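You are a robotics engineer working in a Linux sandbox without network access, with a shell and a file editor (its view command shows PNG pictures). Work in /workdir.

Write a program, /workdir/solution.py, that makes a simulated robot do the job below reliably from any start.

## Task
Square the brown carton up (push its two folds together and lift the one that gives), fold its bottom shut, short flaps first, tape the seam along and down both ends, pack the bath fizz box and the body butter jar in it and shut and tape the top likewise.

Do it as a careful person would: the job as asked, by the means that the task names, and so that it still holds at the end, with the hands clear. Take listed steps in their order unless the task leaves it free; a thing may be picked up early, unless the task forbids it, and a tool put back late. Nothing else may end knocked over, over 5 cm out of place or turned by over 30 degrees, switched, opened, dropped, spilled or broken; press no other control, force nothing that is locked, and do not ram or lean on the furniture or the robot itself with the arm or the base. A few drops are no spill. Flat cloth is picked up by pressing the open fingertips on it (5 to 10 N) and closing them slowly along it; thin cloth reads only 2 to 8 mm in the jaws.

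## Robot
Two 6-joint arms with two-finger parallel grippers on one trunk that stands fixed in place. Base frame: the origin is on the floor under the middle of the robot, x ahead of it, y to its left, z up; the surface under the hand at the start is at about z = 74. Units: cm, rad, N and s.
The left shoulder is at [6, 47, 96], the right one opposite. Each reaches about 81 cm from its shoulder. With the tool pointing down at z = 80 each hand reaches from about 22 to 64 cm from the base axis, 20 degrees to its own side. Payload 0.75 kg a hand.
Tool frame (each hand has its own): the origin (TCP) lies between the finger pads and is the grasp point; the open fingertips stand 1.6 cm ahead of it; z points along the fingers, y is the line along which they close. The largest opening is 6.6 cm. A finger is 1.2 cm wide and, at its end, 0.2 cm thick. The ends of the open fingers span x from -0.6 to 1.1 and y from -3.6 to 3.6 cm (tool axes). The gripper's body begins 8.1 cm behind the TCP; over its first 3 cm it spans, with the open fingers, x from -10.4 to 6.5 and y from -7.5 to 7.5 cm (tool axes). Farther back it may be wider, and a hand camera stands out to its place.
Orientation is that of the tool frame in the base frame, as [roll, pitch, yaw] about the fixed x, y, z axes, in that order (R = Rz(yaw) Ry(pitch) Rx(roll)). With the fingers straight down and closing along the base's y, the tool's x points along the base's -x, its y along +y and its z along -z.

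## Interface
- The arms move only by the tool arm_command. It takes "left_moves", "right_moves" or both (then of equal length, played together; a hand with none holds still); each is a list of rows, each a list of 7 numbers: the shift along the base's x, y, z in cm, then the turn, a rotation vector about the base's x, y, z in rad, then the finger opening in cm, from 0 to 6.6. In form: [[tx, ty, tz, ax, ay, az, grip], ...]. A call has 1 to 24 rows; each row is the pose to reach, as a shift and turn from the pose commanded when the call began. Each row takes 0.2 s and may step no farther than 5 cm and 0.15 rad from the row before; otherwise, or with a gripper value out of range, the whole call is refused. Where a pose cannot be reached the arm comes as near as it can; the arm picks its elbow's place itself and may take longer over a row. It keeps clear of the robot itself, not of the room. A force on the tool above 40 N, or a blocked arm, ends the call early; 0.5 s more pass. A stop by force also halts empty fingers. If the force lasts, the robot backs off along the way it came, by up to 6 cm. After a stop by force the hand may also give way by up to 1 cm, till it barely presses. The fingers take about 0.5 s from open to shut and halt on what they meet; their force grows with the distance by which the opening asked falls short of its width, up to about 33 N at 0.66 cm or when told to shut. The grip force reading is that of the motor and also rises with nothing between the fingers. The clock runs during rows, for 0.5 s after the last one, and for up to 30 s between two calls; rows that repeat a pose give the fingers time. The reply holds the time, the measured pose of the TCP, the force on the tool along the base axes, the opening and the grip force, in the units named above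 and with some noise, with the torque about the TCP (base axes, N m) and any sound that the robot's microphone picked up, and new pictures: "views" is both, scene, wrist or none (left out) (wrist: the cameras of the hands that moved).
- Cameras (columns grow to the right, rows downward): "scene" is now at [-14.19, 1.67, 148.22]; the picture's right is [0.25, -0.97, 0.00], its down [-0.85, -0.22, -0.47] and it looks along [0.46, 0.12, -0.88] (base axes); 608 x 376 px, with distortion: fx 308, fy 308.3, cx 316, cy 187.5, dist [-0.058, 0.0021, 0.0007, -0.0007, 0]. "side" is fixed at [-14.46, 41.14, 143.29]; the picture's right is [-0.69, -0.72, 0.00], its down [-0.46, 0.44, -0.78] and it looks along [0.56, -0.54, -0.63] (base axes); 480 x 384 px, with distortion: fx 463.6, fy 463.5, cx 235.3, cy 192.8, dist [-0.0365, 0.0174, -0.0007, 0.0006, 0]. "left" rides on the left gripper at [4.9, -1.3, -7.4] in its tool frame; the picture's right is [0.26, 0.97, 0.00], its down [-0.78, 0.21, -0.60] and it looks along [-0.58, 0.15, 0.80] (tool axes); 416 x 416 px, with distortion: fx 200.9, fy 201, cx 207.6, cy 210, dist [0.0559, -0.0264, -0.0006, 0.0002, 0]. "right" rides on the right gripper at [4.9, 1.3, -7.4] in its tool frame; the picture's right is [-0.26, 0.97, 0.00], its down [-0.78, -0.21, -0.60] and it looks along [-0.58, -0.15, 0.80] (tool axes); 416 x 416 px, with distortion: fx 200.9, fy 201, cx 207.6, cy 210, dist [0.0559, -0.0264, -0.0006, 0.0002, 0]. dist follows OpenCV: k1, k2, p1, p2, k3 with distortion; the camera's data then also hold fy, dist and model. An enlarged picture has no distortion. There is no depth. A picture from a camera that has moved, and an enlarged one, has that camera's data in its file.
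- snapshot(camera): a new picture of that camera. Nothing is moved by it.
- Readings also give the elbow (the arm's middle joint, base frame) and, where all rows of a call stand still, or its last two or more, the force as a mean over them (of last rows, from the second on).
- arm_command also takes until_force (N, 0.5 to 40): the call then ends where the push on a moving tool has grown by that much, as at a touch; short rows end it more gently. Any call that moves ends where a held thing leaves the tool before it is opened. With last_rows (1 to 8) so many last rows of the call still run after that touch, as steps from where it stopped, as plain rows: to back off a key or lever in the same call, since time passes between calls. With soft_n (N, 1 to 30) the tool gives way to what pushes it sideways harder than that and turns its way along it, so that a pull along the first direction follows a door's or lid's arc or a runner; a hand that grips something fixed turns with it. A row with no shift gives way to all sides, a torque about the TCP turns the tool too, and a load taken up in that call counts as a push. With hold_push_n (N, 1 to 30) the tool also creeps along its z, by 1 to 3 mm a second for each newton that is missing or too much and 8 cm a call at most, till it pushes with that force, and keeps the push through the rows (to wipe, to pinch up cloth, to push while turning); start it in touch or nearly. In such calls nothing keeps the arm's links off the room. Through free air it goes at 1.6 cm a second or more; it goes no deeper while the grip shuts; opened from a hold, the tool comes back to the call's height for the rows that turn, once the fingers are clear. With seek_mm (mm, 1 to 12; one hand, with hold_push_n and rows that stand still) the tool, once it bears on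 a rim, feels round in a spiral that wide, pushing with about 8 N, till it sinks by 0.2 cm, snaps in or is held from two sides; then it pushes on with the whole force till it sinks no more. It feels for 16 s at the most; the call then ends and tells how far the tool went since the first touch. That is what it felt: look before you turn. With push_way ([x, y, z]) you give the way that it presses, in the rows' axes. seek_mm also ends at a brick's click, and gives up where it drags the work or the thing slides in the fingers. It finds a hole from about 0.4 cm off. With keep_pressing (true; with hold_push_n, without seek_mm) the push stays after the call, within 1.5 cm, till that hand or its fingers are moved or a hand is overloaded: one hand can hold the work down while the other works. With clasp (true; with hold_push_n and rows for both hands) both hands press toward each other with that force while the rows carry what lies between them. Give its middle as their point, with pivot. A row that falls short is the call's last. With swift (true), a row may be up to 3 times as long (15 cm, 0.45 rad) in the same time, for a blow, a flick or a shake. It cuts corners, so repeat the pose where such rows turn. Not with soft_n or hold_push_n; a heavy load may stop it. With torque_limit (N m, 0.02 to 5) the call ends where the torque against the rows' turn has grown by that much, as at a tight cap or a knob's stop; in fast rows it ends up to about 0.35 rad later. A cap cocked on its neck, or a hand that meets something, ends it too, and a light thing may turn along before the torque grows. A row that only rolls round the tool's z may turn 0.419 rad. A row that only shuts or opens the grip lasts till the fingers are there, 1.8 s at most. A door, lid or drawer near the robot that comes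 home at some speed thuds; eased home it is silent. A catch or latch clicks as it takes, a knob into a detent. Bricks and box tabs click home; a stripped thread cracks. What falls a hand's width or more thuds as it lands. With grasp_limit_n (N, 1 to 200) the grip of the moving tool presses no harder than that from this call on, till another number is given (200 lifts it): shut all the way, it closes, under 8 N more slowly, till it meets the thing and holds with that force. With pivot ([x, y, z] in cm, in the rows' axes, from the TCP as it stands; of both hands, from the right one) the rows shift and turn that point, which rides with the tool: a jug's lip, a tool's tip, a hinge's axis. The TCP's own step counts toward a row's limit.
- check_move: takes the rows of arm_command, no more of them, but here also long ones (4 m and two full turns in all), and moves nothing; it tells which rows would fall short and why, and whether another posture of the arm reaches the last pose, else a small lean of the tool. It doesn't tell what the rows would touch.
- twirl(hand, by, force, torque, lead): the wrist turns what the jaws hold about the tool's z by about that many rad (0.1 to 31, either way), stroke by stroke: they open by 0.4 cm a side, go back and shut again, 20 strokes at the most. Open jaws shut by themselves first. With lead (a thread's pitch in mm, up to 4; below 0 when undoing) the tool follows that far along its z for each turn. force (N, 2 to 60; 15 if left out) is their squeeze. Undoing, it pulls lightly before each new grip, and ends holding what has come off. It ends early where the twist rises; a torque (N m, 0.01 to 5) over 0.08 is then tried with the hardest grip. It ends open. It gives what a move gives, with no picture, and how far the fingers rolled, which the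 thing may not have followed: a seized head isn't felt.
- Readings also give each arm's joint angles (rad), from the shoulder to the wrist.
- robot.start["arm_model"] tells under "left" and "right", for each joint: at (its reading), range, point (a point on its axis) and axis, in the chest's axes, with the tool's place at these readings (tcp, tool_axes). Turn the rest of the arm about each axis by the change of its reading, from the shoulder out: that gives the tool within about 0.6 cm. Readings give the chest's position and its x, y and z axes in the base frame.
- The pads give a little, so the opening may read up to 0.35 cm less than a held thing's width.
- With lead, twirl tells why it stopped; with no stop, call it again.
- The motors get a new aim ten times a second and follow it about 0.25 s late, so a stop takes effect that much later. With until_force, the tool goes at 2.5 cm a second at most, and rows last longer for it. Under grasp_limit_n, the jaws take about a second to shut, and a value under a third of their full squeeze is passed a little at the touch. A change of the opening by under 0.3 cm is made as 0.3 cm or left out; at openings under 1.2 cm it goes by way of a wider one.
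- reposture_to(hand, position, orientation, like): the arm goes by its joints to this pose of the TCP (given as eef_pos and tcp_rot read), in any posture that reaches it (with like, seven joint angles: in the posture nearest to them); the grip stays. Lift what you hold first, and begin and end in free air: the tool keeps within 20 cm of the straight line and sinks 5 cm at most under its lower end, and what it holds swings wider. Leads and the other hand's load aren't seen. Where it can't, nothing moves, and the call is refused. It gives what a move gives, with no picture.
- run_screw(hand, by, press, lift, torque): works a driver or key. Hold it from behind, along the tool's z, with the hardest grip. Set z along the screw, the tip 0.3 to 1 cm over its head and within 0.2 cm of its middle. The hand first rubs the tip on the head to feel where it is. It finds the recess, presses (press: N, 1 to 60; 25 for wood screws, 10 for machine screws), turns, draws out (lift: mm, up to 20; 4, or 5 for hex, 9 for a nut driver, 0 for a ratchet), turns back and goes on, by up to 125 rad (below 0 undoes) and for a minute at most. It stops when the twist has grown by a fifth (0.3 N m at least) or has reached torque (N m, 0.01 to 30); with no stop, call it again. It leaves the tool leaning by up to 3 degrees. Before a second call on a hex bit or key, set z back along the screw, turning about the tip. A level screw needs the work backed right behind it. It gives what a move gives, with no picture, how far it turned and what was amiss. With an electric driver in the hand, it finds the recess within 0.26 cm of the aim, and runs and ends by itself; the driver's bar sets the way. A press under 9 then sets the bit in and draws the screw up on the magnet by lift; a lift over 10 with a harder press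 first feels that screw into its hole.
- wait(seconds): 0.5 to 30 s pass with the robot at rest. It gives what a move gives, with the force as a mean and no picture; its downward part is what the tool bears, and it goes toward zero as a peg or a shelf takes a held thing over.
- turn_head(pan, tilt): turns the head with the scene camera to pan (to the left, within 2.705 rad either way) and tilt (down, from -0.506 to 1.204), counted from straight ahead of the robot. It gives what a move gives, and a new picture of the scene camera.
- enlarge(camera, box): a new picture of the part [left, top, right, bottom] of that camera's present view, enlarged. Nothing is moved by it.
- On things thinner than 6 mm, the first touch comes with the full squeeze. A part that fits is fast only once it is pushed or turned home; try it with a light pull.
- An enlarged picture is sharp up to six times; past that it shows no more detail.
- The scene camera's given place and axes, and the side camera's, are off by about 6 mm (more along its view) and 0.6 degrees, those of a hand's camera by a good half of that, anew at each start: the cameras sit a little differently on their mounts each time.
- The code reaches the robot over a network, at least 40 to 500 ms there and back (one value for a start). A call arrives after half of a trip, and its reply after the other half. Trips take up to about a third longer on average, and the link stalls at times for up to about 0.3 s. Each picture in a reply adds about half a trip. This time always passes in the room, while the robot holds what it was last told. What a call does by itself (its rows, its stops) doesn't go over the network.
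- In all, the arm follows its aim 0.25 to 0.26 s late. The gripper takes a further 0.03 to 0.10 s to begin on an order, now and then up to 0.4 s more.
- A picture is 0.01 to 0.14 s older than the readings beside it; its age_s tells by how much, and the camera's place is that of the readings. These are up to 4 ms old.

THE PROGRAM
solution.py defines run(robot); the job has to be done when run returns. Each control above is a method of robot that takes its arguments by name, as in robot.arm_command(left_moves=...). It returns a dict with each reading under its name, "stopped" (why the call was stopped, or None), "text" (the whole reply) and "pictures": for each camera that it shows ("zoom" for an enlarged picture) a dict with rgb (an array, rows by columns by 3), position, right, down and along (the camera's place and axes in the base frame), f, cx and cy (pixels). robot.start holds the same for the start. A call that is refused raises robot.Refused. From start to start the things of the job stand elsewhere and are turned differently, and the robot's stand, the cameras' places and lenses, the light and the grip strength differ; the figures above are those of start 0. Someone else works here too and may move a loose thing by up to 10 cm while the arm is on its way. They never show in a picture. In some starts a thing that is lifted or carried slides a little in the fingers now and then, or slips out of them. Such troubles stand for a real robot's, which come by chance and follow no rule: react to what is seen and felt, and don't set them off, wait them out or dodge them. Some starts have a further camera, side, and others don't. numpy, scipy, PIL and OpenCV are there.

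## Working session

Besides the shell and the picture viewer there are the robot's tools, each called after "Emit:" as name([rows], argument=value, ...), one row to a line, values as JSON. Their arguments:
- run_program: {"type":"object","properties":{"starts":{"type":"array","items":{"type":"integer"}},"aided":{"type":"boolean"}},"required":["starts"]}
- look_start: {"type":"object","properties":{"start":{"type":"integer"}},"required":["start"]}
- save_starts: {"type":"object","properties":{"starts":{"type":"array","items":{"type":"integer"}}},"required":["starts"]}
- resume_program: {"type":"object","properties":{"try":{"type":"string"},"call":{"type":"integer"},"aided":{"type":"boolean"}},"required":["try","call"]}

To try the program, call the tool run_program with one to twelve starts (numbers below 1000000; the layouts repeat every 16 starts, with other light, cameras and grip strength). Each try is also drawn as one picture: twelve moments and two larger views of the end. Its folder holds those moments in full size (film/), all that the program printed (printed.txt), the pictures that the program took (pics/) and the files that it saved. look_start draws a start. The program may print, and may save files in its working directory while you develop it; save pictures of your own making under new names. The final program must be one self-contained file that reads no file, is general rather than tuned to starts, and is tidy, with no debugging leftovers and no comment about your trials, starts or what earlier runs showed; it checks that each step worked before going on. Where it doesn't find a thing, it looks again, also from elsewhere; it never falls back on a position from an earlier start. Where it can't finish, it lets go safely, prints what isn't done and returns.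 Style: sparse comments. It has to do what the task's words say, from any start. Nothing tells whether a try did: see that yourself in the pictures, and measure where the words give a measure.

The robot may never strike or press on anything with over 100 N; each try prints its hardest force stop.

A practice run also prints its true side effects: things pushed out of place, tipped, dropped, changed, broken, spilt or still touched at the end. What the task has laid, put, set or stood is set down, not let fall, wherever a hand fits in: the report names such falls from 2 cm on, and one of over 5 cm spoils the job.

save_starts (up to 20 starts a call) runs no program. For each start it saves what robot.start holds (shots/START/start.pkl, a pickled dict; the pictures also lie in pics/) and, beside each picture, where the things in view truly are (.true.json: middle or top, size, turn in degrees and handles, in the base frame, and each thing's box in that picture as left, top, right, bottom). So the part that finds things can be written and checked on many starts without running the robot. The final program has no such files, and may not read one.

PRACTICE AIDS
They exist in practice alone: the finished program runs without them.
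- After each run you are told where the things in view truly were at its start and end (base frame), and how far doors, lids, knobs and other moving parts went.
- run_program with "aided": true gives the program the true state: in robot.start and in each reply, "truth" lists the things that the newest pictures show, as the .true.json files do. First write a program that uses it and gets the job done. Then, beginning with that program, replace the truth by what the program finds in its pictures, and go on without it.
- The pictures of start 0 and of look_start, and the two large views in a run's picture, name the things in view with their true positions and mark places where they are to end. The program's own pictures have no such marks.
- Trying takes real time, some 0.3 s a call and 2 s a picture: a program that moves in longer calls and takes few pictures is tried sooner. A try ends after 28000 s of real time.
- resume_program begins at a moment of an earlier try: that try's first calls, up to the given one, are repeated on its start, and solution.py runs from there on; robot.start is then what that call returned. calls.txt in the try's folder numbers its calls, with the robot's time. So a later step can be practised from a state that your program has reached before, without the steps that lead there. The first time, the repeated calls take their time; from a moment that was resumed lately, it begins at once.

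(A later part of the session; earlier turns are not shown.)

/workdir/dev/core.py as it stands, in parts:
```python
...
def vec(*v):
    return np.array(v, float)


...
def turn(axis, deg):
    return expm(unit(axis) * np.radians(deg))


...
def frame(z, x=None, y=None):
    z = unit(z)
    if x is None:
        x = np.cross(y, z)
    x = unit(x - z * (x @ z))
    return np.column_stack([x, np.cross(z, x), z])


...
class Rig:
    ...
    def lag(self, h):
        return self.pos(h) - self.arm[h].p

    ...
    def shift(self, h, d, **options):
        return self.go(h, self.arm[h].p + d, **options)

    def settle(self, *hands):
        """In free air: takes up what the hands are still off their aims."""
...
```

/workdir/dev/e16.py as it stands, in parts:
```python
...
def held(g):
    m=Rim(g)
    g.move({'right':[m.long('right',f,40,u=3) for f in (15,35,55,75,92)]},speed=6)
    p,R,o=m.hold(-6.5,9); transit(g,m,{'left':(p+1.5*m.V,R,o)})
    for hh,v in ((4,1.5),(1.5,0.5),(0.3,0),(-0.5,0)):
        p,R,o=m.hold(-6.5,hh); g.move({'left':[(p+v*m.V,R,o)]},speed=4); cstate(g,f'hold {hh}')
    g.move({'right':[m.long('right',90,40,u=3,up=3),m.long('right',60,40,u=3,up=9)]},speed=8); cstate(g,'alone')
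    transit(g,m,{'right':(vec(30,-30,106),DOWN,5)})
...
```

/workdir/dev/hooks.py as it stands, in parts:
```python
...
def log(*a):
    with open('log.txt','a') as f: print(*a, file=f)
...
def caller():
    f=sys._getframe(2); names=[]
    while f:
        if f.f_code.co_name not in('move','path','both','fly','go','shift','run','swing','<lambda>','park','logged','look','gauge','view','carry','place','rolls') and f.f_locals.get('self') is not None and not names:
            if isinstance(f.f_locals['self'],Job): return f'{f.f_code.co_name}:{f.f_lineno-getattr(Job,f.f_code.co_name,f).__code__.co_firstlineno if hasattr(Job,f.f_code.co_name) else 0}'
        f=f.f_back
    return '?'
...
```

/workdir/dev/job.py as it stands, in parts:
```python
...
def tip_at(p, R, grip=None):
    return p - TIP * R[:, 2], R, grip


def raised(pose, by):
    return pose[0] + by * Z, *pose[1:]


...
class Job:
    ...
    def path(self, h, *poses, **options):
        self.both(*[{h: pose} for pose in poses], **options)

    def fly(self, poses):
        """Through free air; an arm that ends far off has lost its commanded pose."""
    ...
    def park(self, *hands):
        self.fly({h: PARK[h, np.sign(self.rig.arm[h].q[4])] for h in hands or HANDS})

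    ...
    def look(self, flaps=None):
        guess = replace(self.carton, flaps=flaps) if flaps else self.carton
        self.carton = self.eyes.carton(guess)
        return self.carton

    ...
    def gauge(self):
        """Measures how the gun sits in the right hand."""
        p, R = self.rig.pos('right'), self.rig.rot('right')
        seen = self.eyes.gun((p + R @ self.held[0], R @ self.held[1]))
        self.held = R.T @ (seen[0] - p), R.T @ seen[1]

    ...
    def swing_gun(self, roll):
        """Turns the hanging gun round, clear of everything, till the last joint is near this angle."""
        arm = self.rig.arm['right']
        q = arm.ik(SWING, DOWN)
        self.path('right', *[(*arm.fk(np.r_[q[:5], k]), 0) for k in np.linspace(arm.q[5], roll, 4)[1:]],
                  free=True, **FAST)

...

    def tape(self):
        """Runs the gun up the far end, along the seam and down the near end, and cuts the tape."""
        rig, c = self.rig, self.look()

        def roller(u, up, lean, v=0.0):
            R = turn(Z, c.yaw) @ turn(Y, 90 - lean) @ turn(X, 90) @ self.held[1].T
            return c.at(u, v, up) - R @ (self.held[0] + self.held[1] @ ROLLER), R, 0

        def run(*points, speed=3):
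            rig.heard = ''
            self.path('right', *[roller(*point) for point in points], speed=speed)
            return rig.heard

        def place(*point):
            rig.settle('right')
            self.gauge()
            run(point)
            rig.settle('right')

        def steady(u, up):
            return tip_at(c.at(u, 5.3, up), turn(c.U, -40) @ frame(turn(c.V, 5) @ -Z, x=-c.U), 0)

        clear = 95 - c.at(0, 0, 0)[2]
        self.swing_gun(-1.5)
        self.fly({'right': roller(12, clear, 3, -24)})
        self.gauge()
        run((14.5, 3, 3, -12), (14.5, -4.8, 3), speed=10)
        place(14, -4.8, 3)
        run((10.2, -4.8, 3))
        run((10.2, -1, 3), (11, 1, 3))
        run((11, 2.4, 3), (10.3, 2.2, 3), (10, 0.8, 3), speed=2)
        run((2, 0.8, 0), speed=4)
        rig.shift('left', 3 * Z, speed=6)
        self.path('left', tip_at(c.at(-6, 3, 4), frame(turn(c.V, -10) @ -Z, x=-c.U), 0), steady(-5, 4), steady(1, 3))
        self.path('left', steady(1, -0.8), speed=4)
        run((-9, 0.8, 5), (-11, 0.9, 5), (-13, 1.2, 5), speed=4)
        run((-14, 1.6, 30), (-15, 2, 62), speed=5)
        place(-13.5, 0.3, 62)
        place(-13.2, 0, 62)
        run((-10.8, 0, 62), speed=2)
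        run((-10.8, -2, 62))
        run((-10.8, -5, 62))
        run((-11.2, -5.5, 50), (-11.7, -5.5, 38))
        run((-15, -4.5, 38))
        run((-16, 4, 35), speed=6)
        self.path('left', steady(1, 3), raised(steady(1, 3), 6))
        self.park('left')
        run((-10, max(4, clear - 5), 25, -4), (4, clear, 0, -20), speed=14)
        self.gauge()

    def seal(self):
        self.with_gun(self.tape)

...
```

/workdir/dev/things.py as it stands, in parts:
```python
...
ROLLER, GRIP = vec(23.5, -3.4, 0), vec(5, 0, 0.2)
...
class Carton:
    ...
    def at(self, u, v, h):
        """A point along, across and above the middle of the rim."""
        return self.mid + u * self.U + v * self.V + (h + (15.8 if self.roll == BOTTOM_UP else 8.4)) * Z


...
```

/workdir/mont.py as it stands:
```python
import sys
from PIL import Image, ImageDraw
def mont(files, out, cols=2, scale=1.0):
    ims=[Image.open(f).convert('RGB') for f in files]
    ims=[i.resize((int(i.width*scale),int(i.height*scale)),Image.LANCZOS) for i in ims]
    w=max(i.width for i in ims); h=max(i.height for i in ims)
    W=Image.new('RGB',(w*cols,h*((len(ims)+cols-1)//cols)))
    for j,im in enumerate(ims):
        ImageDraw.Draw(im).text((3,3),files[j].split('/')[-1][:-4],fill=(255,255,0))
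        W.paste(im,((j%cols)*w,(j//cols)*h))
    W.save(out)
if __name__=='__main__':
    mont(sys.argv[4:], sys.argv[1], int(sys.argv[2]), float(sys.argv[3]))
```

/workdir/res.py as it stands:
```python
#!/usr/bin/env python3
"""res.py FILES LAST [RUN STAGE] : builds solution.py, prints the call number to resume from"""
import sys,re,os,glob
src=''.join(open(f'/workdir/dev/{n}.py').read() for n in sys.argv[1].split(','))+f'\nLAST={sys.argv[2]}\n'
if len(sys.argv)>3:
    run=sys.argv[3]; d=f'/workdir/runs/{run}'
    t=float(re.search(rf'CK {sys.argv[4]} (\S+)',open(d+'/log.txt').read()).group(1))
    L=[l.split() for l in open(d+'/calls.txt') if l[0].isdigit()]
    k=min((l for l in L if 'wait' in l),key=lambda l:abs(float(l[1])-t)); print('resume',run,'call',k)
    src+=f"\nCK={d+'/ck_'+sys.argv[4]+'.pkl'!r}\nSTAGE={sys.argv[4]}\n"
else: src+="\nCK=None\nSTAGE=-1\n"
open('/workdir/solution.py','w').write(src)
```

```bash
cd /workdir && cat > tl.sh <<'E'
#!/bin/bash
# tl.sh RUN : condensed tape log
sed -E 's/e1z=[-0-9.]* //; s/ t=[0-9]+//; s/-0\.0([, ])/0\1/g; s/ th=[0-9]+//; s/\| r [^ ]* /| /; s/c=//; s/,(85.9|78.5)//; s/o=2.2.(2[5-9]|3.) \|//; s/F\[90 90 90 90\] //; s/^\? //; s/ F=[^ ]*//; s/<module>:0 //; s/ y-?[0-9]+ \|//; s/ +roller / r /; s/heard=//; s/lean=/L/' runs/$1/log.txt | awk '/^>/{gsub(/[ ()]/,""); printf "%-15s", substr($0,2); next}{print}' | cut -c1-${2:-150}
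E
./tl.sh 064_start7 | grep -v "^17,6" | head -50
```

```text
== 6 seal
swing_gun:4 34.3,-3.0 e=-0.1,0.1,0.1 r 15.5,-51.3,4.1 d=0.2,0.0,-0.6 L13 T=0.43 f=10,4,1 
tape_test:0 34.3,-3.0 e=0,-0.1,0.2 r 12.3,-23.5,4.8 d=0.3,0.6,-0.6 L4 T=0.25 f=3,1,-9 
14.5,-4.8,3    tape_test:0 34.3,-3.0 e=0.0,0.2,-0.3 r 14.5,0.5,-5.0 d=0.0,0.4,0.1 L3 T=0.25 f=-8,-10,-5 
34.3,-3.0 e=0.1,0.2,-0.5 r 14.5,0.4,-5.2 d=0.0,0.2,0.1 L3 T=0.23 f=17,19,0 
14,-5.5,0      34.3,-3.0 e=-0.2,0.0,-0.2 r 13.7,-0.1,-5.8 d=0,-0.1,0 L-0 T=-0.17 f=-15,-16,-11 
34.3,-3.0 e=0.0,0.0,-0.1 r 13.9,-0.1,-5.6 d=0,0,-0.1 L-0 T=-0.18 f=-16,-16,-11 
TRIAL 3 10.2
10.2,-3.5,3    34.3,-3.0 e=0.6,-0.4,-0.2 r 12.1,-0.3,-3.8 d=0.6,0.0,-0.1 L7 T=-0.73 f=3,0,-12 
10.2,-1.5,3    34.3,-3.0 e=0.5,-0.4,0.4 r 12.1,-0.4,-1.2 d=0.6,-0.1,-0.1 L7 T=-0.65 f=-7,-12,-13 
TRIAL -1 10.8
10.8,-3.5,-1   34.3,-3.0 e=0.5,-0.3,-0.2 r 12.2,-0.1,-3.9 d=0.4,0.1,-0.1 L2 T=-0.49 f=-1,-5,-12 
10.8,-1.5,-1   34.3,-3.0 e=0.5,-0.3,-0.1 r 12.2,-0.2,-1.8 d=0.5,0.1,-0.2 L2 T=-0.50 f=-12,-18,-13 
TRIAL -1 9.8
9.8,-3.5,-1    34.3,-3.0 e=0.7,-0.5,-0.1 r 12.0,-0.3,-3.9 d=0.7,0,-0.2 L3 T=-0.72 f=3,-3,-12 
9.8,-1.5,-1    34.3,-3.0 e=0.7,-0.5,0.0 r 12.1,-0.3,-1.9 d=0.8,-0.1,-0.2 L3 T=-0.68 f=-10,-18,-13  rip
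quiet (15, -5.5, 3) snap None
TRIAL -1 8.8
8.8,-3.5,-1    34.3,-3.0 e=0.9,-0.7,0.0 r 12.3,-0.5,-4.0 d=1.6,0.0,-0.4 L6 T=-0.90 f=3,-1,-13 
8.8,-1.5,-1    34.3,-3.0 e=0.8,-0.7,0.2 r 12.0,-0.2,-1.8 d=1.3,0.2,-0.3 L6 T=-0.86 f=-6,-14,-13  rip
quiet (15, -5.5, 3) snap None
TRIAL -5 11.2
11.2,-3.5,-5   34.3,-3.0 e=0.3,-0.3,0.2 r 12.2,-0.2,-3.8 d=0.3,0,-0.4 L-3 T=-0.28 f=-13,-17,-13 
11.2,-1.5,-5   34.3,-3.0 e=0.3,-0.2,-0.2 r 12.2,-0.1,-2.1 d=0.4,0.0,-0.4 L-3 T=-0.36 f=-15,-18,-14 
TRIAL -5 10.2
10.2,-3.5,-5   34.3,-3.0 e=0.6,-0.5,0.1 r 12.1,-0.4,-4.0 d=0.6,-0.1,-0.5 L-2 T=-0.74 f=-7,-10,-12 
10.2,-1.5,-5   34.3,-3.0 e=0.7,-0.5,0 r 12.1,-0.6,-2.1 d=0.5,0,-0.4 L-2 T=-0.67 f=-13,-18,-14 
TRIAL -5 9.2
9.2,-3.5,-5    34.3,-3.0 e=0.7,-0.6,0.2 r 12.2,-0.5,-4.1 d=1.3,0,-0.6 L1 T=-0.91 f=-2,-6,-12 
9.2,-1.5,-5    34.3,-3.0 e=0.8,-0.6,-0.1 r 12.1,-0.4,-2.4 d=1.1,0,-0.6 L1 T=-0.87 f=-11,-17,-14  rip
quiet (15, -5.5, 3) snap None
TRIAL -9 11.2
11.2,-3.5,-9   34.3,-3.0 e=0.3,-0.3,-0.1 r 12.0,-0.3,-4.3 d=0.2,0.0,-0.6 L-7 T=-0.44 f=-17,-18,-14 
11.2,-1.5,-9   34.3,-3.0 e=0.3,-0.3,-0.1 r 12.0,-0.3,-2.2 d=0.2,0.0,-0.5 L-7 T=-0.42 f=-17,-20,-15 
FAILED e 1082, in run
    try: getattr(job,name)()
         ~~~~~~~~~~~~~~~~~^^
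  File "solution.py", line 1120, in tape_test
    exec(TRIAL,{**globals(),**locals()})
    ~~~~^^^^^^^^^^^^^^^^^^^^^^^^^^^^^^^^
  File "<string>", line 5, in <module>
  File "solution.py", line 1102, in run
    log('>',points[-1]); rig.''; self.path('right',*[roller(*p) for p in points],speed=speed); return rig.heard
                                       ~~~~~~~~~^^^^^^^^^^^^^^^^^^^^^^^^^^^^^^^^^^^^^^^^^^^^^^^^^^^
  File "solution.py", line 522, in path
    self.both(*[{h: pose} for pose in poses], **options)
    ~~~~~~~~~^^^^^^^^^^^^^^^^^^^^^^^^^^^^^^^^^^^^^^^^^^^
  File "solution.py", line 519, in both
    raise Stopped(stopped)
<run_path>.Stopped: stopped in row 5 (right hand): the force on the tool passed its limit at 40 N (the readings are from after the stop); the commande
```

```bash
cd /workdir && ./tl.sh 064_start7 | grep "^17,6" | head -50; grep -h -i -o "heard.*" runs/064_start7/calls.txt | head; sed -n 195,215p runs/064_start7/calls.txt | cut -c1-200
```

```text
17,6,3         34.3,-3.0 e=0,0,0.3 r 15.9,-1.7,4.6 d=0.4,-0.1,-0.1 L4 T=-0.02 f=-14,-15,-17 
17,6,3         34.3,-3.0 e=-0.2,-0.1,0.4 r 15.8,-1.7,4.7 d=0.4,0.0,-0.1 L4 T=0.02 f=-14,-16,-17 
17,6,3         34.3,-3.0 e=-0.1,0,0.2 r 15.9,-1.7,4.5 d=0.4,0.0,-0.1 L4 T=0.00 f=-14,-17,-17 
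17,6,3         34.3,-3.0 e=0.1,0,0 r 16.0,-1.7,4.1 d=0.4,0,-0.3 L4 T=0.06 f=-12,-13,-13 
17,6,3         34.3,-3.0 e=0,-0.1,0.1 r 15.9,-1.7,4.2 d=0.4,0,-0.3 L4 T=0.00 f=-13,-14,-16 
17,6,3         34.3,-3.0 e=-0.2,-0.2,0.7 r 16.0,-1.4,4.8 d=0.5,0.3,-0.3 L5 T=-0.02 f=-16,-18,-18 
17,6,3         34.3,-3.0 e=-0.1,0,0.4 r 15.9,-1.3,4.4 d=0.4,0.4,-0.4 L4 T=0.00 f=-14,-16,-16 
17,6,3         34.3,-3.0 y-15 F[89 89 90 90] | e=0.0,0,0.0 r 15.9,-0.9,-5.1 d=0.2,0,-0.5 L-3 T=-0.17 f=-20,-20,-14  STOP row 5 (right hand): the force
195 320.1 s arm_command
196 322.2 s arm_command
197 324.3 s arm_command
198 326.9 s arm_command
199 329.0 s arm_command
200 329.9 s arm_command
201 331.4 s arm_command
202 333.5 s arm_command
203 335.6 s arm_command
204 337.9 s arm_command
205 340.1 s arm_command
206 341.0 s arm_command
207 342.6 s arm_command
208 344.7 s arm_command
209 346.8 s arm_command
210 349.4 s arm_command
211 351.4 s arm_command
212 352.4 s arm_command
213 354.3 s arm_command
214 356.4 s arm_command
215 358.5 s arm_command
```

```bash
cd /workdir && python3 mont.py /tmp/m.png 2 0.8 runs/064_start7/img_00[1-2].png runs/063_start7/img_003.png runs/064_start7/film/11*.png
```

```text
(no output)
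```

View /tmp/m.png

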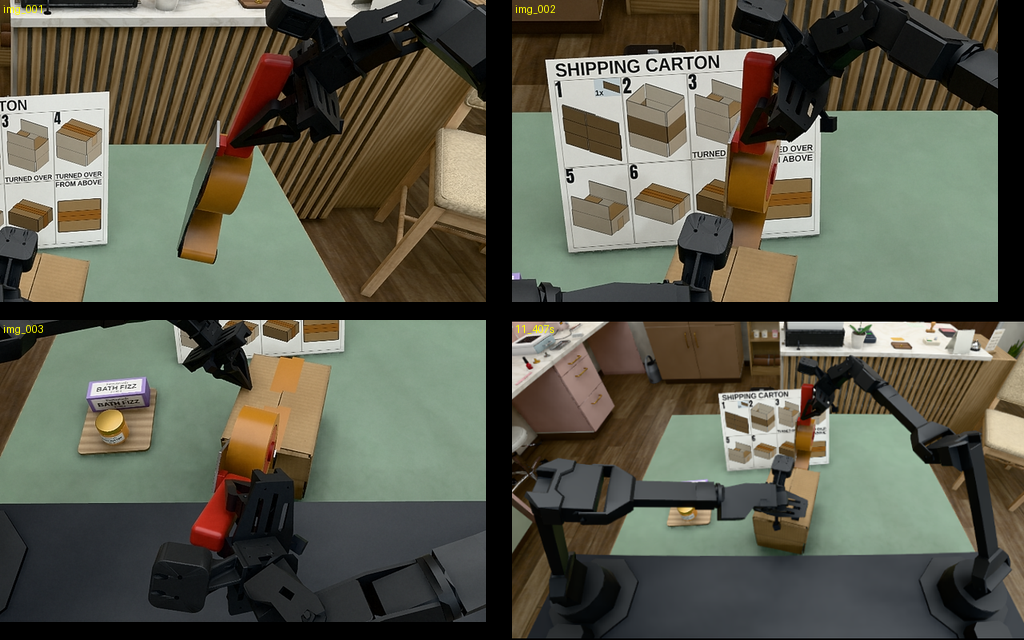

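```bash
cd /workdir && ls -d runs/03[5-9]* runs/058*; ./tl.sh 058_start7 | sed -E 's/ ax=[^ ]*//' | cut -c1-120 | tail -32; python3 - <<'E'
import json
for r in ('037',):
    import glob
    d=glob.glob(f'/workdir/runs/{r}*')[0]
    L=open(d+'/log.txt').read().split('\n')
    print(len(L))
    for l in L[-45:]: print(l[:190])
E
```

```text
runs/035_start44
runs/036_start44
runs/037_start44
runs/038_start44
runs/039_start44
runs/058_start7
take_gun:13 34.3,-3.0 e=-0.1,-0.2,-0.2 o=2.2 | r 29.1,-30.1,-13.1 d=-0.9,0.1,-2.6 L64 
take_gun:14 34.3,-3.0 e=0,-0.2,-0.2 o=2.2 | r 21.5,-31.6,-4.3 d=-5.7,-0.8,-9.9 L35 
CK 5 280.9
== 6 tape
tape:15 34.3,-3.0 e=-0.1,-0.2,-0.1 o=2.2 | r 21.4,-31.6,1.7 d=0.0,0.0,0.0 L35 
tape:16 34.3,-3.0 e=0.1,-0.1,-0.6 o=2.2 | r 12.2,-19.3,6.9 d=0.3,1.0,-0.7 L0 
tape:17 34.3,-3.0 e=0,0,-1.1 o=2.2 | r 14.4,0.8,-6.3 d=0.1,1.4,-0.7 L-10 
tape:18 34.3,-3.0 e=0.2,0.0,-0.8 o=2.2 | r 14.7,1.1,-6.0 d=0.2,1.2,-0.7 L-9 
tape:20 34.3,-3.0 e=1.0,-0.9,-0.7 o=2.2 | r 12.1,-1.1,-5.7 d=0.7,-0.2,-0.3 L-6 
tape:21 34.3,-3.0 e=0.5,-0.4,-0.5 o=2.2 | r 12.1,-0.5,-0.6 d=0.9,-0.1,-0.4 L-6  rip
tape:22 34.3,-3.0 e=1.0,-0.8,-1.2 o=2.2 | r 12.2,-0.6,-0.7 d=1.1,0.3,-0.3 L-4  rip
tape:23 33.3,-3.4 e=1.5,-1.3,0.4 o=2.8 | r 11.7,-2.3,1.3 d=5.5,-2.5,0.3 L18 
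tape:24 31.5,-2.4 y-21 F[88 70 90 90] | l -4.1,-0.4,3.0 e=-0.5,-0.3,0.3 | r 11.5,-2.3,1.4 d=5.1,-2.7,0 L15 
tape:25 30.8,-1.1 y-27 F[87 50 89 90] | l 3.8,5.4,2.9 e=0,0.1,-0.1 | r 11.5,-2.1,1.4 d=4.6,-2.5,-0.2 L13 
tape:26 30.7,-1.3 y-27 F[87 50 90 90] | l 3.9,5.4,0.1 e=0,-0.2,0.9 | r 11.5,-2.3,1.5 d=4.5,-2.9,-0.1 L13 
FAILED lution.py", line 510, in path
    self.both(*[{h: pose} for pose in poses], **options)
    ~~~~~~~~~^^^^^^^^^^^^^^^^^^^^^^^^^^^^^^^^^^^^^^^^^^^
  File "solution.py", line 505, in both
    self.rig.move({h: [step[h] for step in steps] for h in steps[0]}, **options)
    ~~~~~~~~~~~~~^^^^^^^^^^^^^^^^^^^^^^^^^^^^^^^^^^^^^^^^^^^^^^^^^^^^^^^^^^^^^^^
  File "solution.py", line 986, in logged
    ok=_move(self,paths,*a,**k); cstate(self,caller(),tuple(paths)); return ok
  File "solution.py", line 256, in move
    rows = self.plan(paths, min(speed, 20), min(spin, 0.65), free, loads or {})
  File "solution.py", line 238, in plan
    for row in self.stretch(dict(q), last, speed, spin, free):
               ~~~~~~~~~~~~^^^^^^^^^^^^^^^^^^^^^^^^^^^^^^^^^^
  File "solution.py", line 227, in stretch
    raise Trouble('a wrist would have to flip over')
<run_path>.Trouble: a wrist would have to flip over

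45
rim t=249 c=31.9,-6.3,85.9 e1=-0.98,0.18,0.00 top=-0.00,0.00,-1.00 th=88 B[90 89 90 90] T[-2 4 0 0] | l 25.8,-4.9,90.8 e=0.3,-0.3,1.5 F=0,-0,16 | r 36.1,-45.4,98.9 e=-0.2,0.2,-0.2 F=0,1,-13 
q [ 0.05 -0.16  1.93 -0.    1.37  2.98] [-0.01 -0.05  1.76 -1.8  -1.38  1.45]
[-0.01 -0.04  1.76 -1.81 -1.36  1.45]
   gun upright roller=40.0,-28.0,97.4 axis=-0.14,-0.99,-0.03 dR=-2.8,3.0,-0.2 droller=-0.7,0.6,0.3
   gun far roller=46.3,-8.9,84.4 axis=-0.21,-0.98,0.01 dR=2.1,-0.1,-0.5 droller=0.0,-0.0,0.1
press t=268 c=32.0,-6.3,85.9 e1=-0.98,0.18,-0.00 top=0.00,0.00,-1.00 th=88 B[90 89 90 90] T[-2 4 0 0] | r 49.3,-7.5,102.5 e=0.9,-0.7,0.3 F=20,5,-6 
      roller u,v,h=11.9,-0.1,-5.2 lean=-6 axis=-0.18,-0.98,-0.02 T=[-0.14, -0.73, 0.35]
up t=270 c=31.9,-6.3,85.9 e1=-0.98,0.18,0.00 top=-0.00,0.00,-1.00 th=88 B[90 89 90 90] T[-2 4 0 0] | r 49.6,-7.3,107.6 e=0.5,-0.4,0.0 F=2,1,-12  heard=rip
      roller u,v,h=12.0,-0.3,-0.1 lean=-6 axis=-0.16,-0.99,-0.01 T=[-0.08, -0.57, -0.41]
corner t=272 c=31.9,-6.3,85.9 e1=-0.98,0.18,0.00 top=-0.00,0.00,-1.00 th=88 B[90 89 90 90] T[-2 4 0 0] | r 48.4,-7.1,109.0 e=0.6,-0.4,0.6 F=19,5,-1  heard=rip
      roller u,v,h=11.4,0.0,1.0 lean=-4 axis=-0.16,-0.99,-0.02 T=[-0.1, -0.47, 0.39]
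top t=276 c=31.9,-6.3,85.9 e1=-0.98,0.18,0.00 top=-0.00,0.00,-1.00 th=88 B[90 90 90 90] T[-2 4 0 0] | r 36.4,-4.8,110.3 e=-0.1,-0.2,1.3 F=11,7,1  heard=rip, rip
      roller u,v,h=-0.2,-0.0,1.8 lean=-2 axis=-0.21,-0.98,0.00 T=[0.1, 0.18, 0.31]
left up t=278 c=32.0,-6.1,85.9 e1=-0.98,0.18,0.00 top=-0.00,0.00,-1.00 th=88 B[90 90 90 90] T[-0 3 0 0] | l 24.5,-4.6,92.6 e=0.0,-0.0,0.3 F=1,1,-7 | r 36.3,-4.8,110.3 e=-0.1,-0.2,1.3 F=11,7,
steady t=297 c=31.9,-6.4,85.9 e1=-0.98,0.18,0.00 top=-0.00,0.00,-1.00 th=88 B[90 90 90 90] T[-2 5 0 0] | l 34.8,-1.9,90.6 e=-0.1,-0.4,1.2 F=-1,1,12 | r 36.3,-4.8,110.3 e=-0.2,-0.1,1.3 F=11,8
top t=300 c=31.9,-6.4,85.9 e1=-0.98,0.18,0.00 top=-0.00,0.00,-1.00 th=88 B[90 90 90 90] T[-3 5 0 0] | r 25.4,-3.1,110.7 e=-0.1,-0.4,1.5 F=8,8,2  heard=rip, rip
      roller u,v,h=-9.7,-0.6,1.8 lean=3 axis=-0.16,-0.99,0.02 T=[0.05, 0.16, 0.39]
first t=300 c=31.9,-6.4,85.9 e1=-0.98,0.18,0.00 top=-0.00,0.00,-1.00 th=88 B[90 90 90 90] T[-3 5 0 0] | l 34.8,-1.9,90.6 e=-0.1,-0.5,1.2 F=-0,1,13 | r 25.4,-3.1,110.7 e=-0.1,-0.4,1.5 F=8,8,2
CK first 302.1
edge t=304 c=31.9,-6.4,85.9 e1=-0.98,0.18,0.00 top=-0.00,0.00,-1.00 th=88 B[90 90 90 90] T[-3 5 0 0] | r 22.0,-2.4,110.6 e=-0.1,-0.3,0.4 F=8,11,-2 
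      roller u,v,h=-13.3,-0.8,1.6 lean=2 axis=-0.18,-0.98,0.04 T=[0.09, 0.12, 0.34]
out t=307 c=31.9,-6.4,85.9 e1=-0.98,0.18,0.00 top=-0.00,0.00,-1.00 th=88 B[90 90 90 90] T[-3 5 0 0] | r 18.8,-1.8,110.5 e=0.1,-0.3,0.4 F=7,12,-3 
      roller u,v,h=-17.4,-0.6,1.6 lean=-0 axis=-0.22,-0.97,0.03 T=[0.08, 0.05, 0.25]
down -1 t=309 c=31.9,-6.4,85.9 e1=-0.98,0.18,0.00 top=-0.00,0.00,-1.00 th=88 B[90 90 90 90] T[-3 5 0 0] | r 18.7,-1.7,107.3 e=-0.0,-0.2,0.0 F=-1,1,3 
      roller u,v,h=-17.2,-0.3,-1.4 lean=0 axis=-0.27,-0.96,0.04 T=[-0.32, 0.02, -0.23]
down -3 t=311 c=31.9,-6.4,85.9 e1=-0.98,0.18,0.00 top=-0.00,0.00,-1.00 th=88 B[90 90 90 90] T[-3 5 0 0] | r 18.8,-1.6,105.2 e=0.1,-0.1,-0.1 F=-1,-0,3 
      roller u,v,h=-16.7,0.5,-3.9 lean=1 axis=-0.19,-0.98,-0.02 T=[-0.37, 0.08, -0.16]
down -5 t=313 c=31.9,-6.4,85.9 e1=-0.98,0.18,0.00 top=-0.00,0.00,-1.00 th=88 B[90 90 90 90] T[-3 5 0 0] | r 18.4,-1.4,104.8 e=-0.3,0.1,1.4 F=-4,1,12 
      roller u,v,h=-17.3,0.7,-4.3 lean=0 axis=-0.20,-0.98,-0.02 T=[-0.46, 0.34, -0.15]
away t=315 c=31.9,-6.4,85.9 e1=-0.98,0.18,-0.00 top=0.00,0.00,-1.00 th=88 B[90 90 90 90] T[-3 5 0 0] | r 16.5,-1.3,103.8 e=0.2,-0.3,0.5 F=4,9,-2  heard=snap
      roller u,v,h=-19.1,-0.3,-5.3 lean=1 axis=-0.20,-0.98,0.02 T=[0.39, 0.03, 0.02]
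up t=318 c=31.9,-6.4,85.9 e1=-0.98,0.18,-0.00 top=0.00,0.00,-1.00 th=88 B[90 90 90 90] T[-3 5 0 0] | r 18.8,-1.6,110.6 e=0.1,-0.1,-0.2 F=-1,3,-7 
      roller u,v,h=-19.7,-0.2,1.9 lean=-7 axis=-0.25,-0.97,0.04 T=[-0.04, -0.04, -0.36]
   NEW {'name': 'bath fizz box', 'centre': [46.5, 24.7, 77.4], 'size': [12.5, 4.8, 5.0], 'yaw': -86.0, 'tilt': 0, 'foot_top_z': [74.9, 79.9]}
   NEW {'name': 'body butter jar', 'centre': [37.4, 24.5, 77.6], 'size': [5.7, 5.7, 5.4], 'yaw': -89.0, 'tilt': 0, 'foot_top_z': [74.9, 80.3]}
   NEW {'name': 'red tape gun', 'centre': [35.9, -25.4, 114.1], 'size': [30.7, 12.5, 5.8], 'yaw': 172.0, 'tilt': 90, 'foot_top_z': [97.8, 130.5], 'handles': [[36.2, -25.4, 123.6]]}
   NEW {'name': 'order board', 'centre': [41.7, 24.6, 74.4], 'size': [15.0, 17.0, 0.9], 'yaw': -89.0, 'tilt': 0, 'foot_top_z': [74.0, 74.9]}
   KEY stopped None
   KEY clock 326.6
   KEY chest position [-0.0, -0.03, 95.99]
   KEY chest axes [[1.0, 0.0, 0.0], [0.0, 1.0, 0.0], [0.0, 0.0, 1.0]]
   KEY head pan, tilt [-0.353, 0.848]
cut t=327 c=32.2,-5.3,85.9 e1=-0.99,0.16,-0.00 top=0.00,0.00,-1.00 th=88 B[90 90 90 90] T[2 1 0 0] | l 35.0,4.8,97.7 e=0.2,0.3,0.3 F=11,-11,-0 | r 36.2,-23.0,119.3 e=-0.2,-0.0,0.3 F=-10,1,-1
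CK cut 328.4
```

```bash
cd /workdir && python3 mont.py /tmp/m.png 2 0.9 runs/002_start0/pics/009_zoom.png runs/003_start0/pics/00[3479]_zoom.png runs/003_start0/pics/012_zoom.png
```

```text
(no output)
```

View /tmp/m.png

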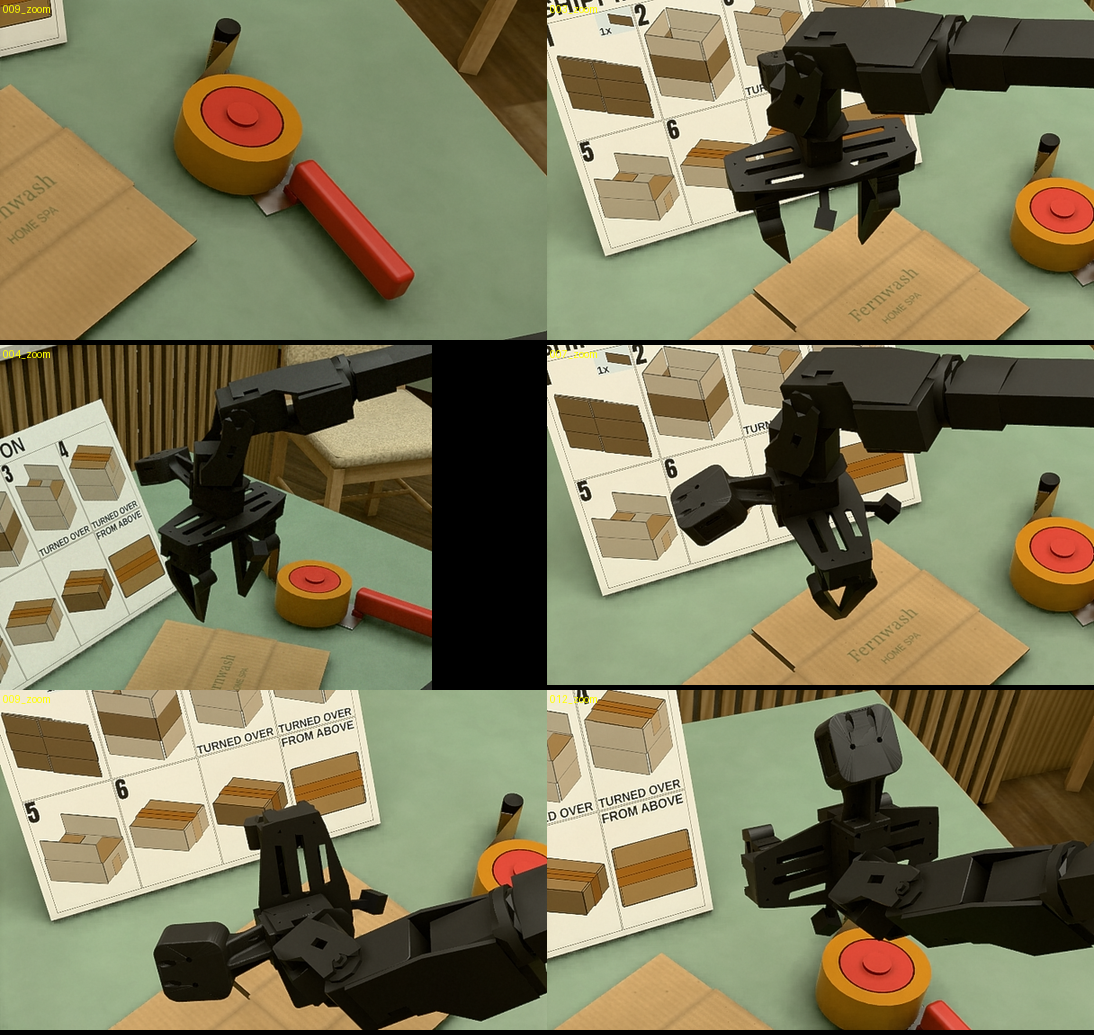

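```bash
cd /workdir && python3 - <<'E'
s=open('dev/job.py').read()
i=s.index("    def tape(self):"); j=s.index("    def seal(self):")
s=s[:i]+'''    def tape(self):
        """Runs the gun up the far end, along the seam and down the near end. True if the strip is whole."""
        rig, c = self.rig, self.look()

        def roller(u, up, lean, v=0.0):
            R = turn(Z, c.yaw) @ turn(Y, 90 - lean) @ turn(X, 90) @ self.held[1].T
            return c.at(u, v, up) - R @ (self.held[0] + self.held[1] @ ROLLER), R, 0

        def run(*points, speed=3):
            self.path('right', *[roller(*point) for point in points], speed=speed)

        def place(*point):
            rig.settle('right')
            self.gauge()
            run(point)
            rig.settle('right')

        def on_wall(side, u, heights, lean, twist):
            """The torque at the wrist tells how hard the roller presses."""
            run((side * u, heights[0], lean))
            for before, up in zip(heights[:1] + heights, heights):
                for _ in range(3):
                    missing = twist + side * vec(*rig.read['right_ft_torque']) @ c.V
                    if missing < 0.1 or u < 7.8:
                        break
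                    u -= min(2 * missing, 1)
                    run((side * u, before, lean))
                if up != before:
                    run((side * u, up, lean))

        def on_top(up, *points):
            for u, lean in points:
                run((u, up, lean), speed=4)
                up += np.clip(rig.lag('right')[2] - 1.8, -0.8, 0.8)
            return up

        def steady(u, up):
            return tip_at(c.at(u, 5.3, up), turn(c.U, -40) @ frame(turn(c.V, 5) @ -Z, x=-c.U), 0)

        def listen():
            heard, rig.heard = rig.heard, ''
            return 'rip' in heard and 'snap' not in heard

        clear = 95 - c.at(0, 0, 0)[2]
        self.swing_gun(-1.5)
        self.fly({'right': roller(12, clear, 3, -24)})
        self.gauge()
        run((14.5, 3, 3, -12), (14.5, -4.8, 3), speed=10)
        place(14, -5, 3)
        listen()
        on_wall(1, 9.5, [-5, -2.5, 0.2], 0, 1)
        whole = [listen()]
        run((10.8, 0.9, 0), (11, 2.6, 1), (9.8, 2.4, 1))
        up = on_top(0, (9.8, 1), (7, 0), (2, 0))
        whole.append(listen())
        rig.shift('left', 3 * Z, speed=6)
        self.path('left', tip_at(c.at(-6, 3, 4), frame(turn(c.V, -10) @ -Z, x=-c.U), 0), steady(-5, 4), steady(1, 3))
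        self.path('left', steady(1, -1.2), speed=4)
        on_top(up, (-4, 2), (-10.3, 5))
        whole.append(listen())
        run((-11, 1.2, 6), (-13, 1.4, 8), (-14, 1.6, 30), (-14.5, 1.5, 60), speed=5)
        place(-13.3, 0, 60)
        on_wall(-1, 10, [0, -2.2, -4.6], 60, 1.2)
        whole.append(listen())
        run((-14, -4, 55), (-16, 4, 35), speed=6)
        self.path('left', steady(1, 3), raised(steady(1, 3), 6))
        self.park('left')
        run((-10, max(4, clear - 5), 25, -4), (4, clear, 0, -20), speed=14)
        self.gauge()
        self.look()
        print(whole)

'''+s[j:]
open('dev/job.py','w').write(s)
s=open('dev/hooks.py').read()
s=s.replace("'place','rolls')","'place','rolls','on_wall','on_top')")
open('dev/hooks.py','w').write(s)
E
./res.py core,things,stub,job,hooks 15 061_start7 5; cat dev/mock.py | head -50
```

```text
resume 061_start7 call ['183', '298.9', 's', 'wait']
"""Dry run: python3 dev/mock.py START  (ideal arms, static truth)."""
import warnings; warnings.simplefilter("ignore")
import sys,os,pickle,json,copy,runpy,numpy as np
sys.path.insert(0,'/workdir/dev'); os.chdir('/workdir')
from core import *
from lay import L
class Mock:
    class Refused(Exception): pass
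    def __init__(s,n):
        s.start=pickle.load(open(f'/workdir/shots/{n%16}/start.pkl','rb'))
        T=dict(L[n%16]); T.setdefault('red tape gun',{'name':'red tape gun','centre':[41,-43,76.9],'yaw':10,'tilt':0,'handles':[[32.1,-46.3,76.9]]})
        s.start['truth']=list(T.values()); s.r={k:v for k,v in s.start.items() if k not in('pictures','arm_model')}; s.r['stopped']=None; s.r['text']=''
        s.arm={h:Arm(s.start,h) for h in HANDS}; s.q={h:np.array(s.start[h+'_joint angles'])[s.arm[h].used] for h in HANDS}
        s.cmd={h:s.arm[h].fk(s.q[h])[:2] for h in HANDS}; s.trace=[]; s.calls=0
    def put(s,h,p,R,like=None):
        a=s.arm[h]; q=a.nearest(p,R,s.q[h] if like is None else like)
        if q is None: print('MOCK miss',h,p); q=s.q[h]
        if like is None and np.abs(q-s.q[h]).max()>0.45: print('MOCK jump',h,np.round(p),np.round(q,2),np.round(s.q[h],2))
        s.q[h]=q; s.r[h+'_eef_pos']=list(p); s.r[h+'_tcp_rot']=list(Rot.from_matrix(R).as_euler('xyz')); s.r[h+'_joint angles']=list(np.insert(q,2,0))
    def reply(s,dt=0.5,pics=()):
        s.r['clock']+=dt; s.calls+=1; r=dict(s.r); r['pictures']={k:s.start['pictures'].get(k,s.start['pictures']['scene']) for k in pics}; return r
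    def arm_command(s,left_moves=None,right_moves=None,**o):
        M={h:m for h,m in(('left',left_moves),('right',right_moves)) if m}; n=len(next(iter(M.values())))
        for i in range(n):
            for h,m in M.items():
                p,R=s.cmd[h]; s.put(h,p+m[i][:3],expm(m[i][3:6])@R); s.r[h+'_opening']=max(m[i][6],2.2); s.r[h+'_gripper_force']=20
            s.trace.append((s.calls,dict(s.q),{h:s.r[h+'_opening'] for h in HANDS}))
        for h,m in M.items(): p,R=s.cmd[h]; s.cmd[h]=(p+m[-1][:3],expm(m[-1][3:6])@R)
        return s.reply(0.2*n+0.7)
    def reposture_to(s,hand,position,orientation,like=None):
        R=Rot.from_euler('xyz',orientation).as_matrix(); s.put(hand,np.array(position),R,np.delete(like,2)); s.cmd[hand]=(np.array(position),R); return s.reply(2)
    def snapshot(s,camera): return s.reply(.2,[camera])
    def enlarge(s,camera,box): return s.reply(.2,['zoom'])
    def turn_head(s,pan,tilt): return s.reply(1,['scene'])
    def wait(s,seconds): return s.reply(seconds)
if __name__=='__main__':
    n=int(sys.argv[1]); m=Mock(n); d=f'/tmp/mock_start{n}'; os.makedirs(d,exist_ok=True); os.chdir(d); os.system('rm -f *')
    try: runpy.run_path('/workdir/solution.py')['run'](m)
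    finally:
        print('calls',m.calls,'clock',round(m.r['clock']))
        for h in HANDS:
            Q=np.array([t[1][h] for t in m.trace]); print(h,'qmin',Q.min(0).round(2),'qmax',Q.max(0).round(2))
        for h in HANDS:
            c=sorted({(t[0],round(abs(t[1][h][4]),1)) for t in m.trace if abs(t[1][h][4])<0.27}); c and print(h,'near singular',dict(c[::-1]))
        pickle.dump(m.trace,open('trace.pkl','wb'))
```

Emit:
resume_program(try="061_start7", call=183, aided=true)

```text
start 7: the program ran to its end; ended at 730 s after 242 calls; force stops 0; side effects: none; picture: runs/065_start7/film.png
truly, at the start (base frame, cm): brown carton middle [36.2, 8.2, 74.2], turned -105.0 degrees; bath fizz box middle [46.1, 31.9, 77.4], turned -83.0 degrees; brown carton inside top [32.6, 9.1, 81.8], turned -105.0 degrees; body butter jar middle [37.0, 31.3, 77.6], turned -86.0 degrees; brown carton back wall middle [32.4, -6.3, 75.1], turned to 178.0 degrees (shut 90.0, open 0.0); brown carton back top flap middle [40.3, -8.4, 75.1], turned to 0.0 degrees (shut 90.0, open 0.0); brown carton back bottom flap middle [24.5, -4.3, 75.1], turned to 0.0 degrees (shut 90.0, open 0.0); brown carton left wall middle [36.9, 11.1, 74.8], turned to 2.0 degrees (shut 90.0, open 0.0); brown carton front top flap middle [44.0, 6.1, 74.2], turned to 0.0 degrees (shut 90.0, open 0.0); brown carton left top flap middle [44.4, 9.1, 74.8], turned to 0.0 degrees (shut 90.0, open 0.0); brown carton front bottom flap middle [28.3, 10.2, 74.2], turned to 0.0 degrees (shut 90.0, open 0.0); brown carton left bottom flap middle [29.4, 13.0, 74.8], turned to 0.0 degrees (shut 90.0, open 0.0); order board middle [41.3, 31.6, 74.4], turned -86.0 degrees; carton leaflet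 middle [69.9, 0.7, 87.3], turned -85.0 degrees; red tape gun middle [41.0, -38.0, 76.9], turned 10.0 degrees
truly, at the end (base frame, cm): brown carton middle [40.0, 5.6, 78.5], turned -11.0 degrees; bath fizz box middle [35.2, -2.7, 77.2], turned -11.0 degrees; body butter jar middle [36.8, 31.3, 77.6], turned -101.0 degrees; brown carton front top flap middle [39.3, 1.8, 82.8], turned to 90.3 degrees (shut 90.0, open 0.0); brown carton left top flap middle [31.5, -0.7, 82.4], turned to 90.0 degrees (shut 90.0, open 0.0); red tape gun middle [41.5, -37.9, 76.9], turned 10.0 degrees; brown carton left wall middle [27.8, 0.2, 78.5], turned to 92.3 degrees (shut 90.0, open 0.0); brown carton back top flap middle [37.2, -5.6, 82.8], turned to 90.3 degrees (shut 90.0, open 0.0); order board middle [41.3, 31.6, 74.4], turned -86.0 degrees; brown carton right top flap middle [45.0, -3.1, 82.4], turned to 90.0 degrees (shut 90.0, open 0.0); brown carton front bottom flap middle [39.3, 1.8, 74.2], turned to 90.0 degrees (shut 90.0, open 0.0); brown carton back wall middle [36.4, -9.4, 78.5], turned to 87.7 degrees (shut 90.0, open 0.0); brown carton right wall middle [48.7, -4.0, 78.5], turned to 92.3 degrees (shut 90.0, open 0.0); brown carton back bottom flap middle [37.2, -5.6, 74.2], turned to 90.0 degrees (shut 90.0, open 0.0); brown carton right bottom flap middle [45.0, -3.1, 74.5], turned to 89.7 degrees (shut 90.0, open 0.0)
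truly, parts that move: brown carton back wall turns from 90 (shut) to 0 (open) degrees: 178 at the start, 87.6 to 178 on the way, 87.7 at the end; brown carton back top flap turns from 90 (shut) to 0 (open) degrees: 0 at the start, -99.4 to 90.6 on the way, 90.3 at the end; brown carton back bottom flap turns from 90 (shut) to 0 (open) degrees: 0 at the start, 0 to 90.3 on the way, 90 at the end; brown carton left wall turns from 90 (shut) to 0 (open) degrees: 2 at the start, 2 to 92.4 on the way, 92.3 at the end; brown carton front top flap turns from 90 (shut) to 0 (open) degrees: 0 at the start, -95.9 to 90.3 on the way, 90.3 at the end; brown carton left top flap turns from 90 (shut) to 0 (open) degrees: 0 at the start, 0 to 104.3 on the way, 90 at the end; brown carton front bottom flap turns from 90 (shut) to 0 (open) degrees: 0 at the start, 0 to 90.3 on the way, 90 at the end; brown carton left bottom flap turns from 90 (shut) to 0 (open) degrees: 0 at the start, 0 to 90 on the way, 89.7 at the end
[True, True, True, True]
[False, True, True, False]
```

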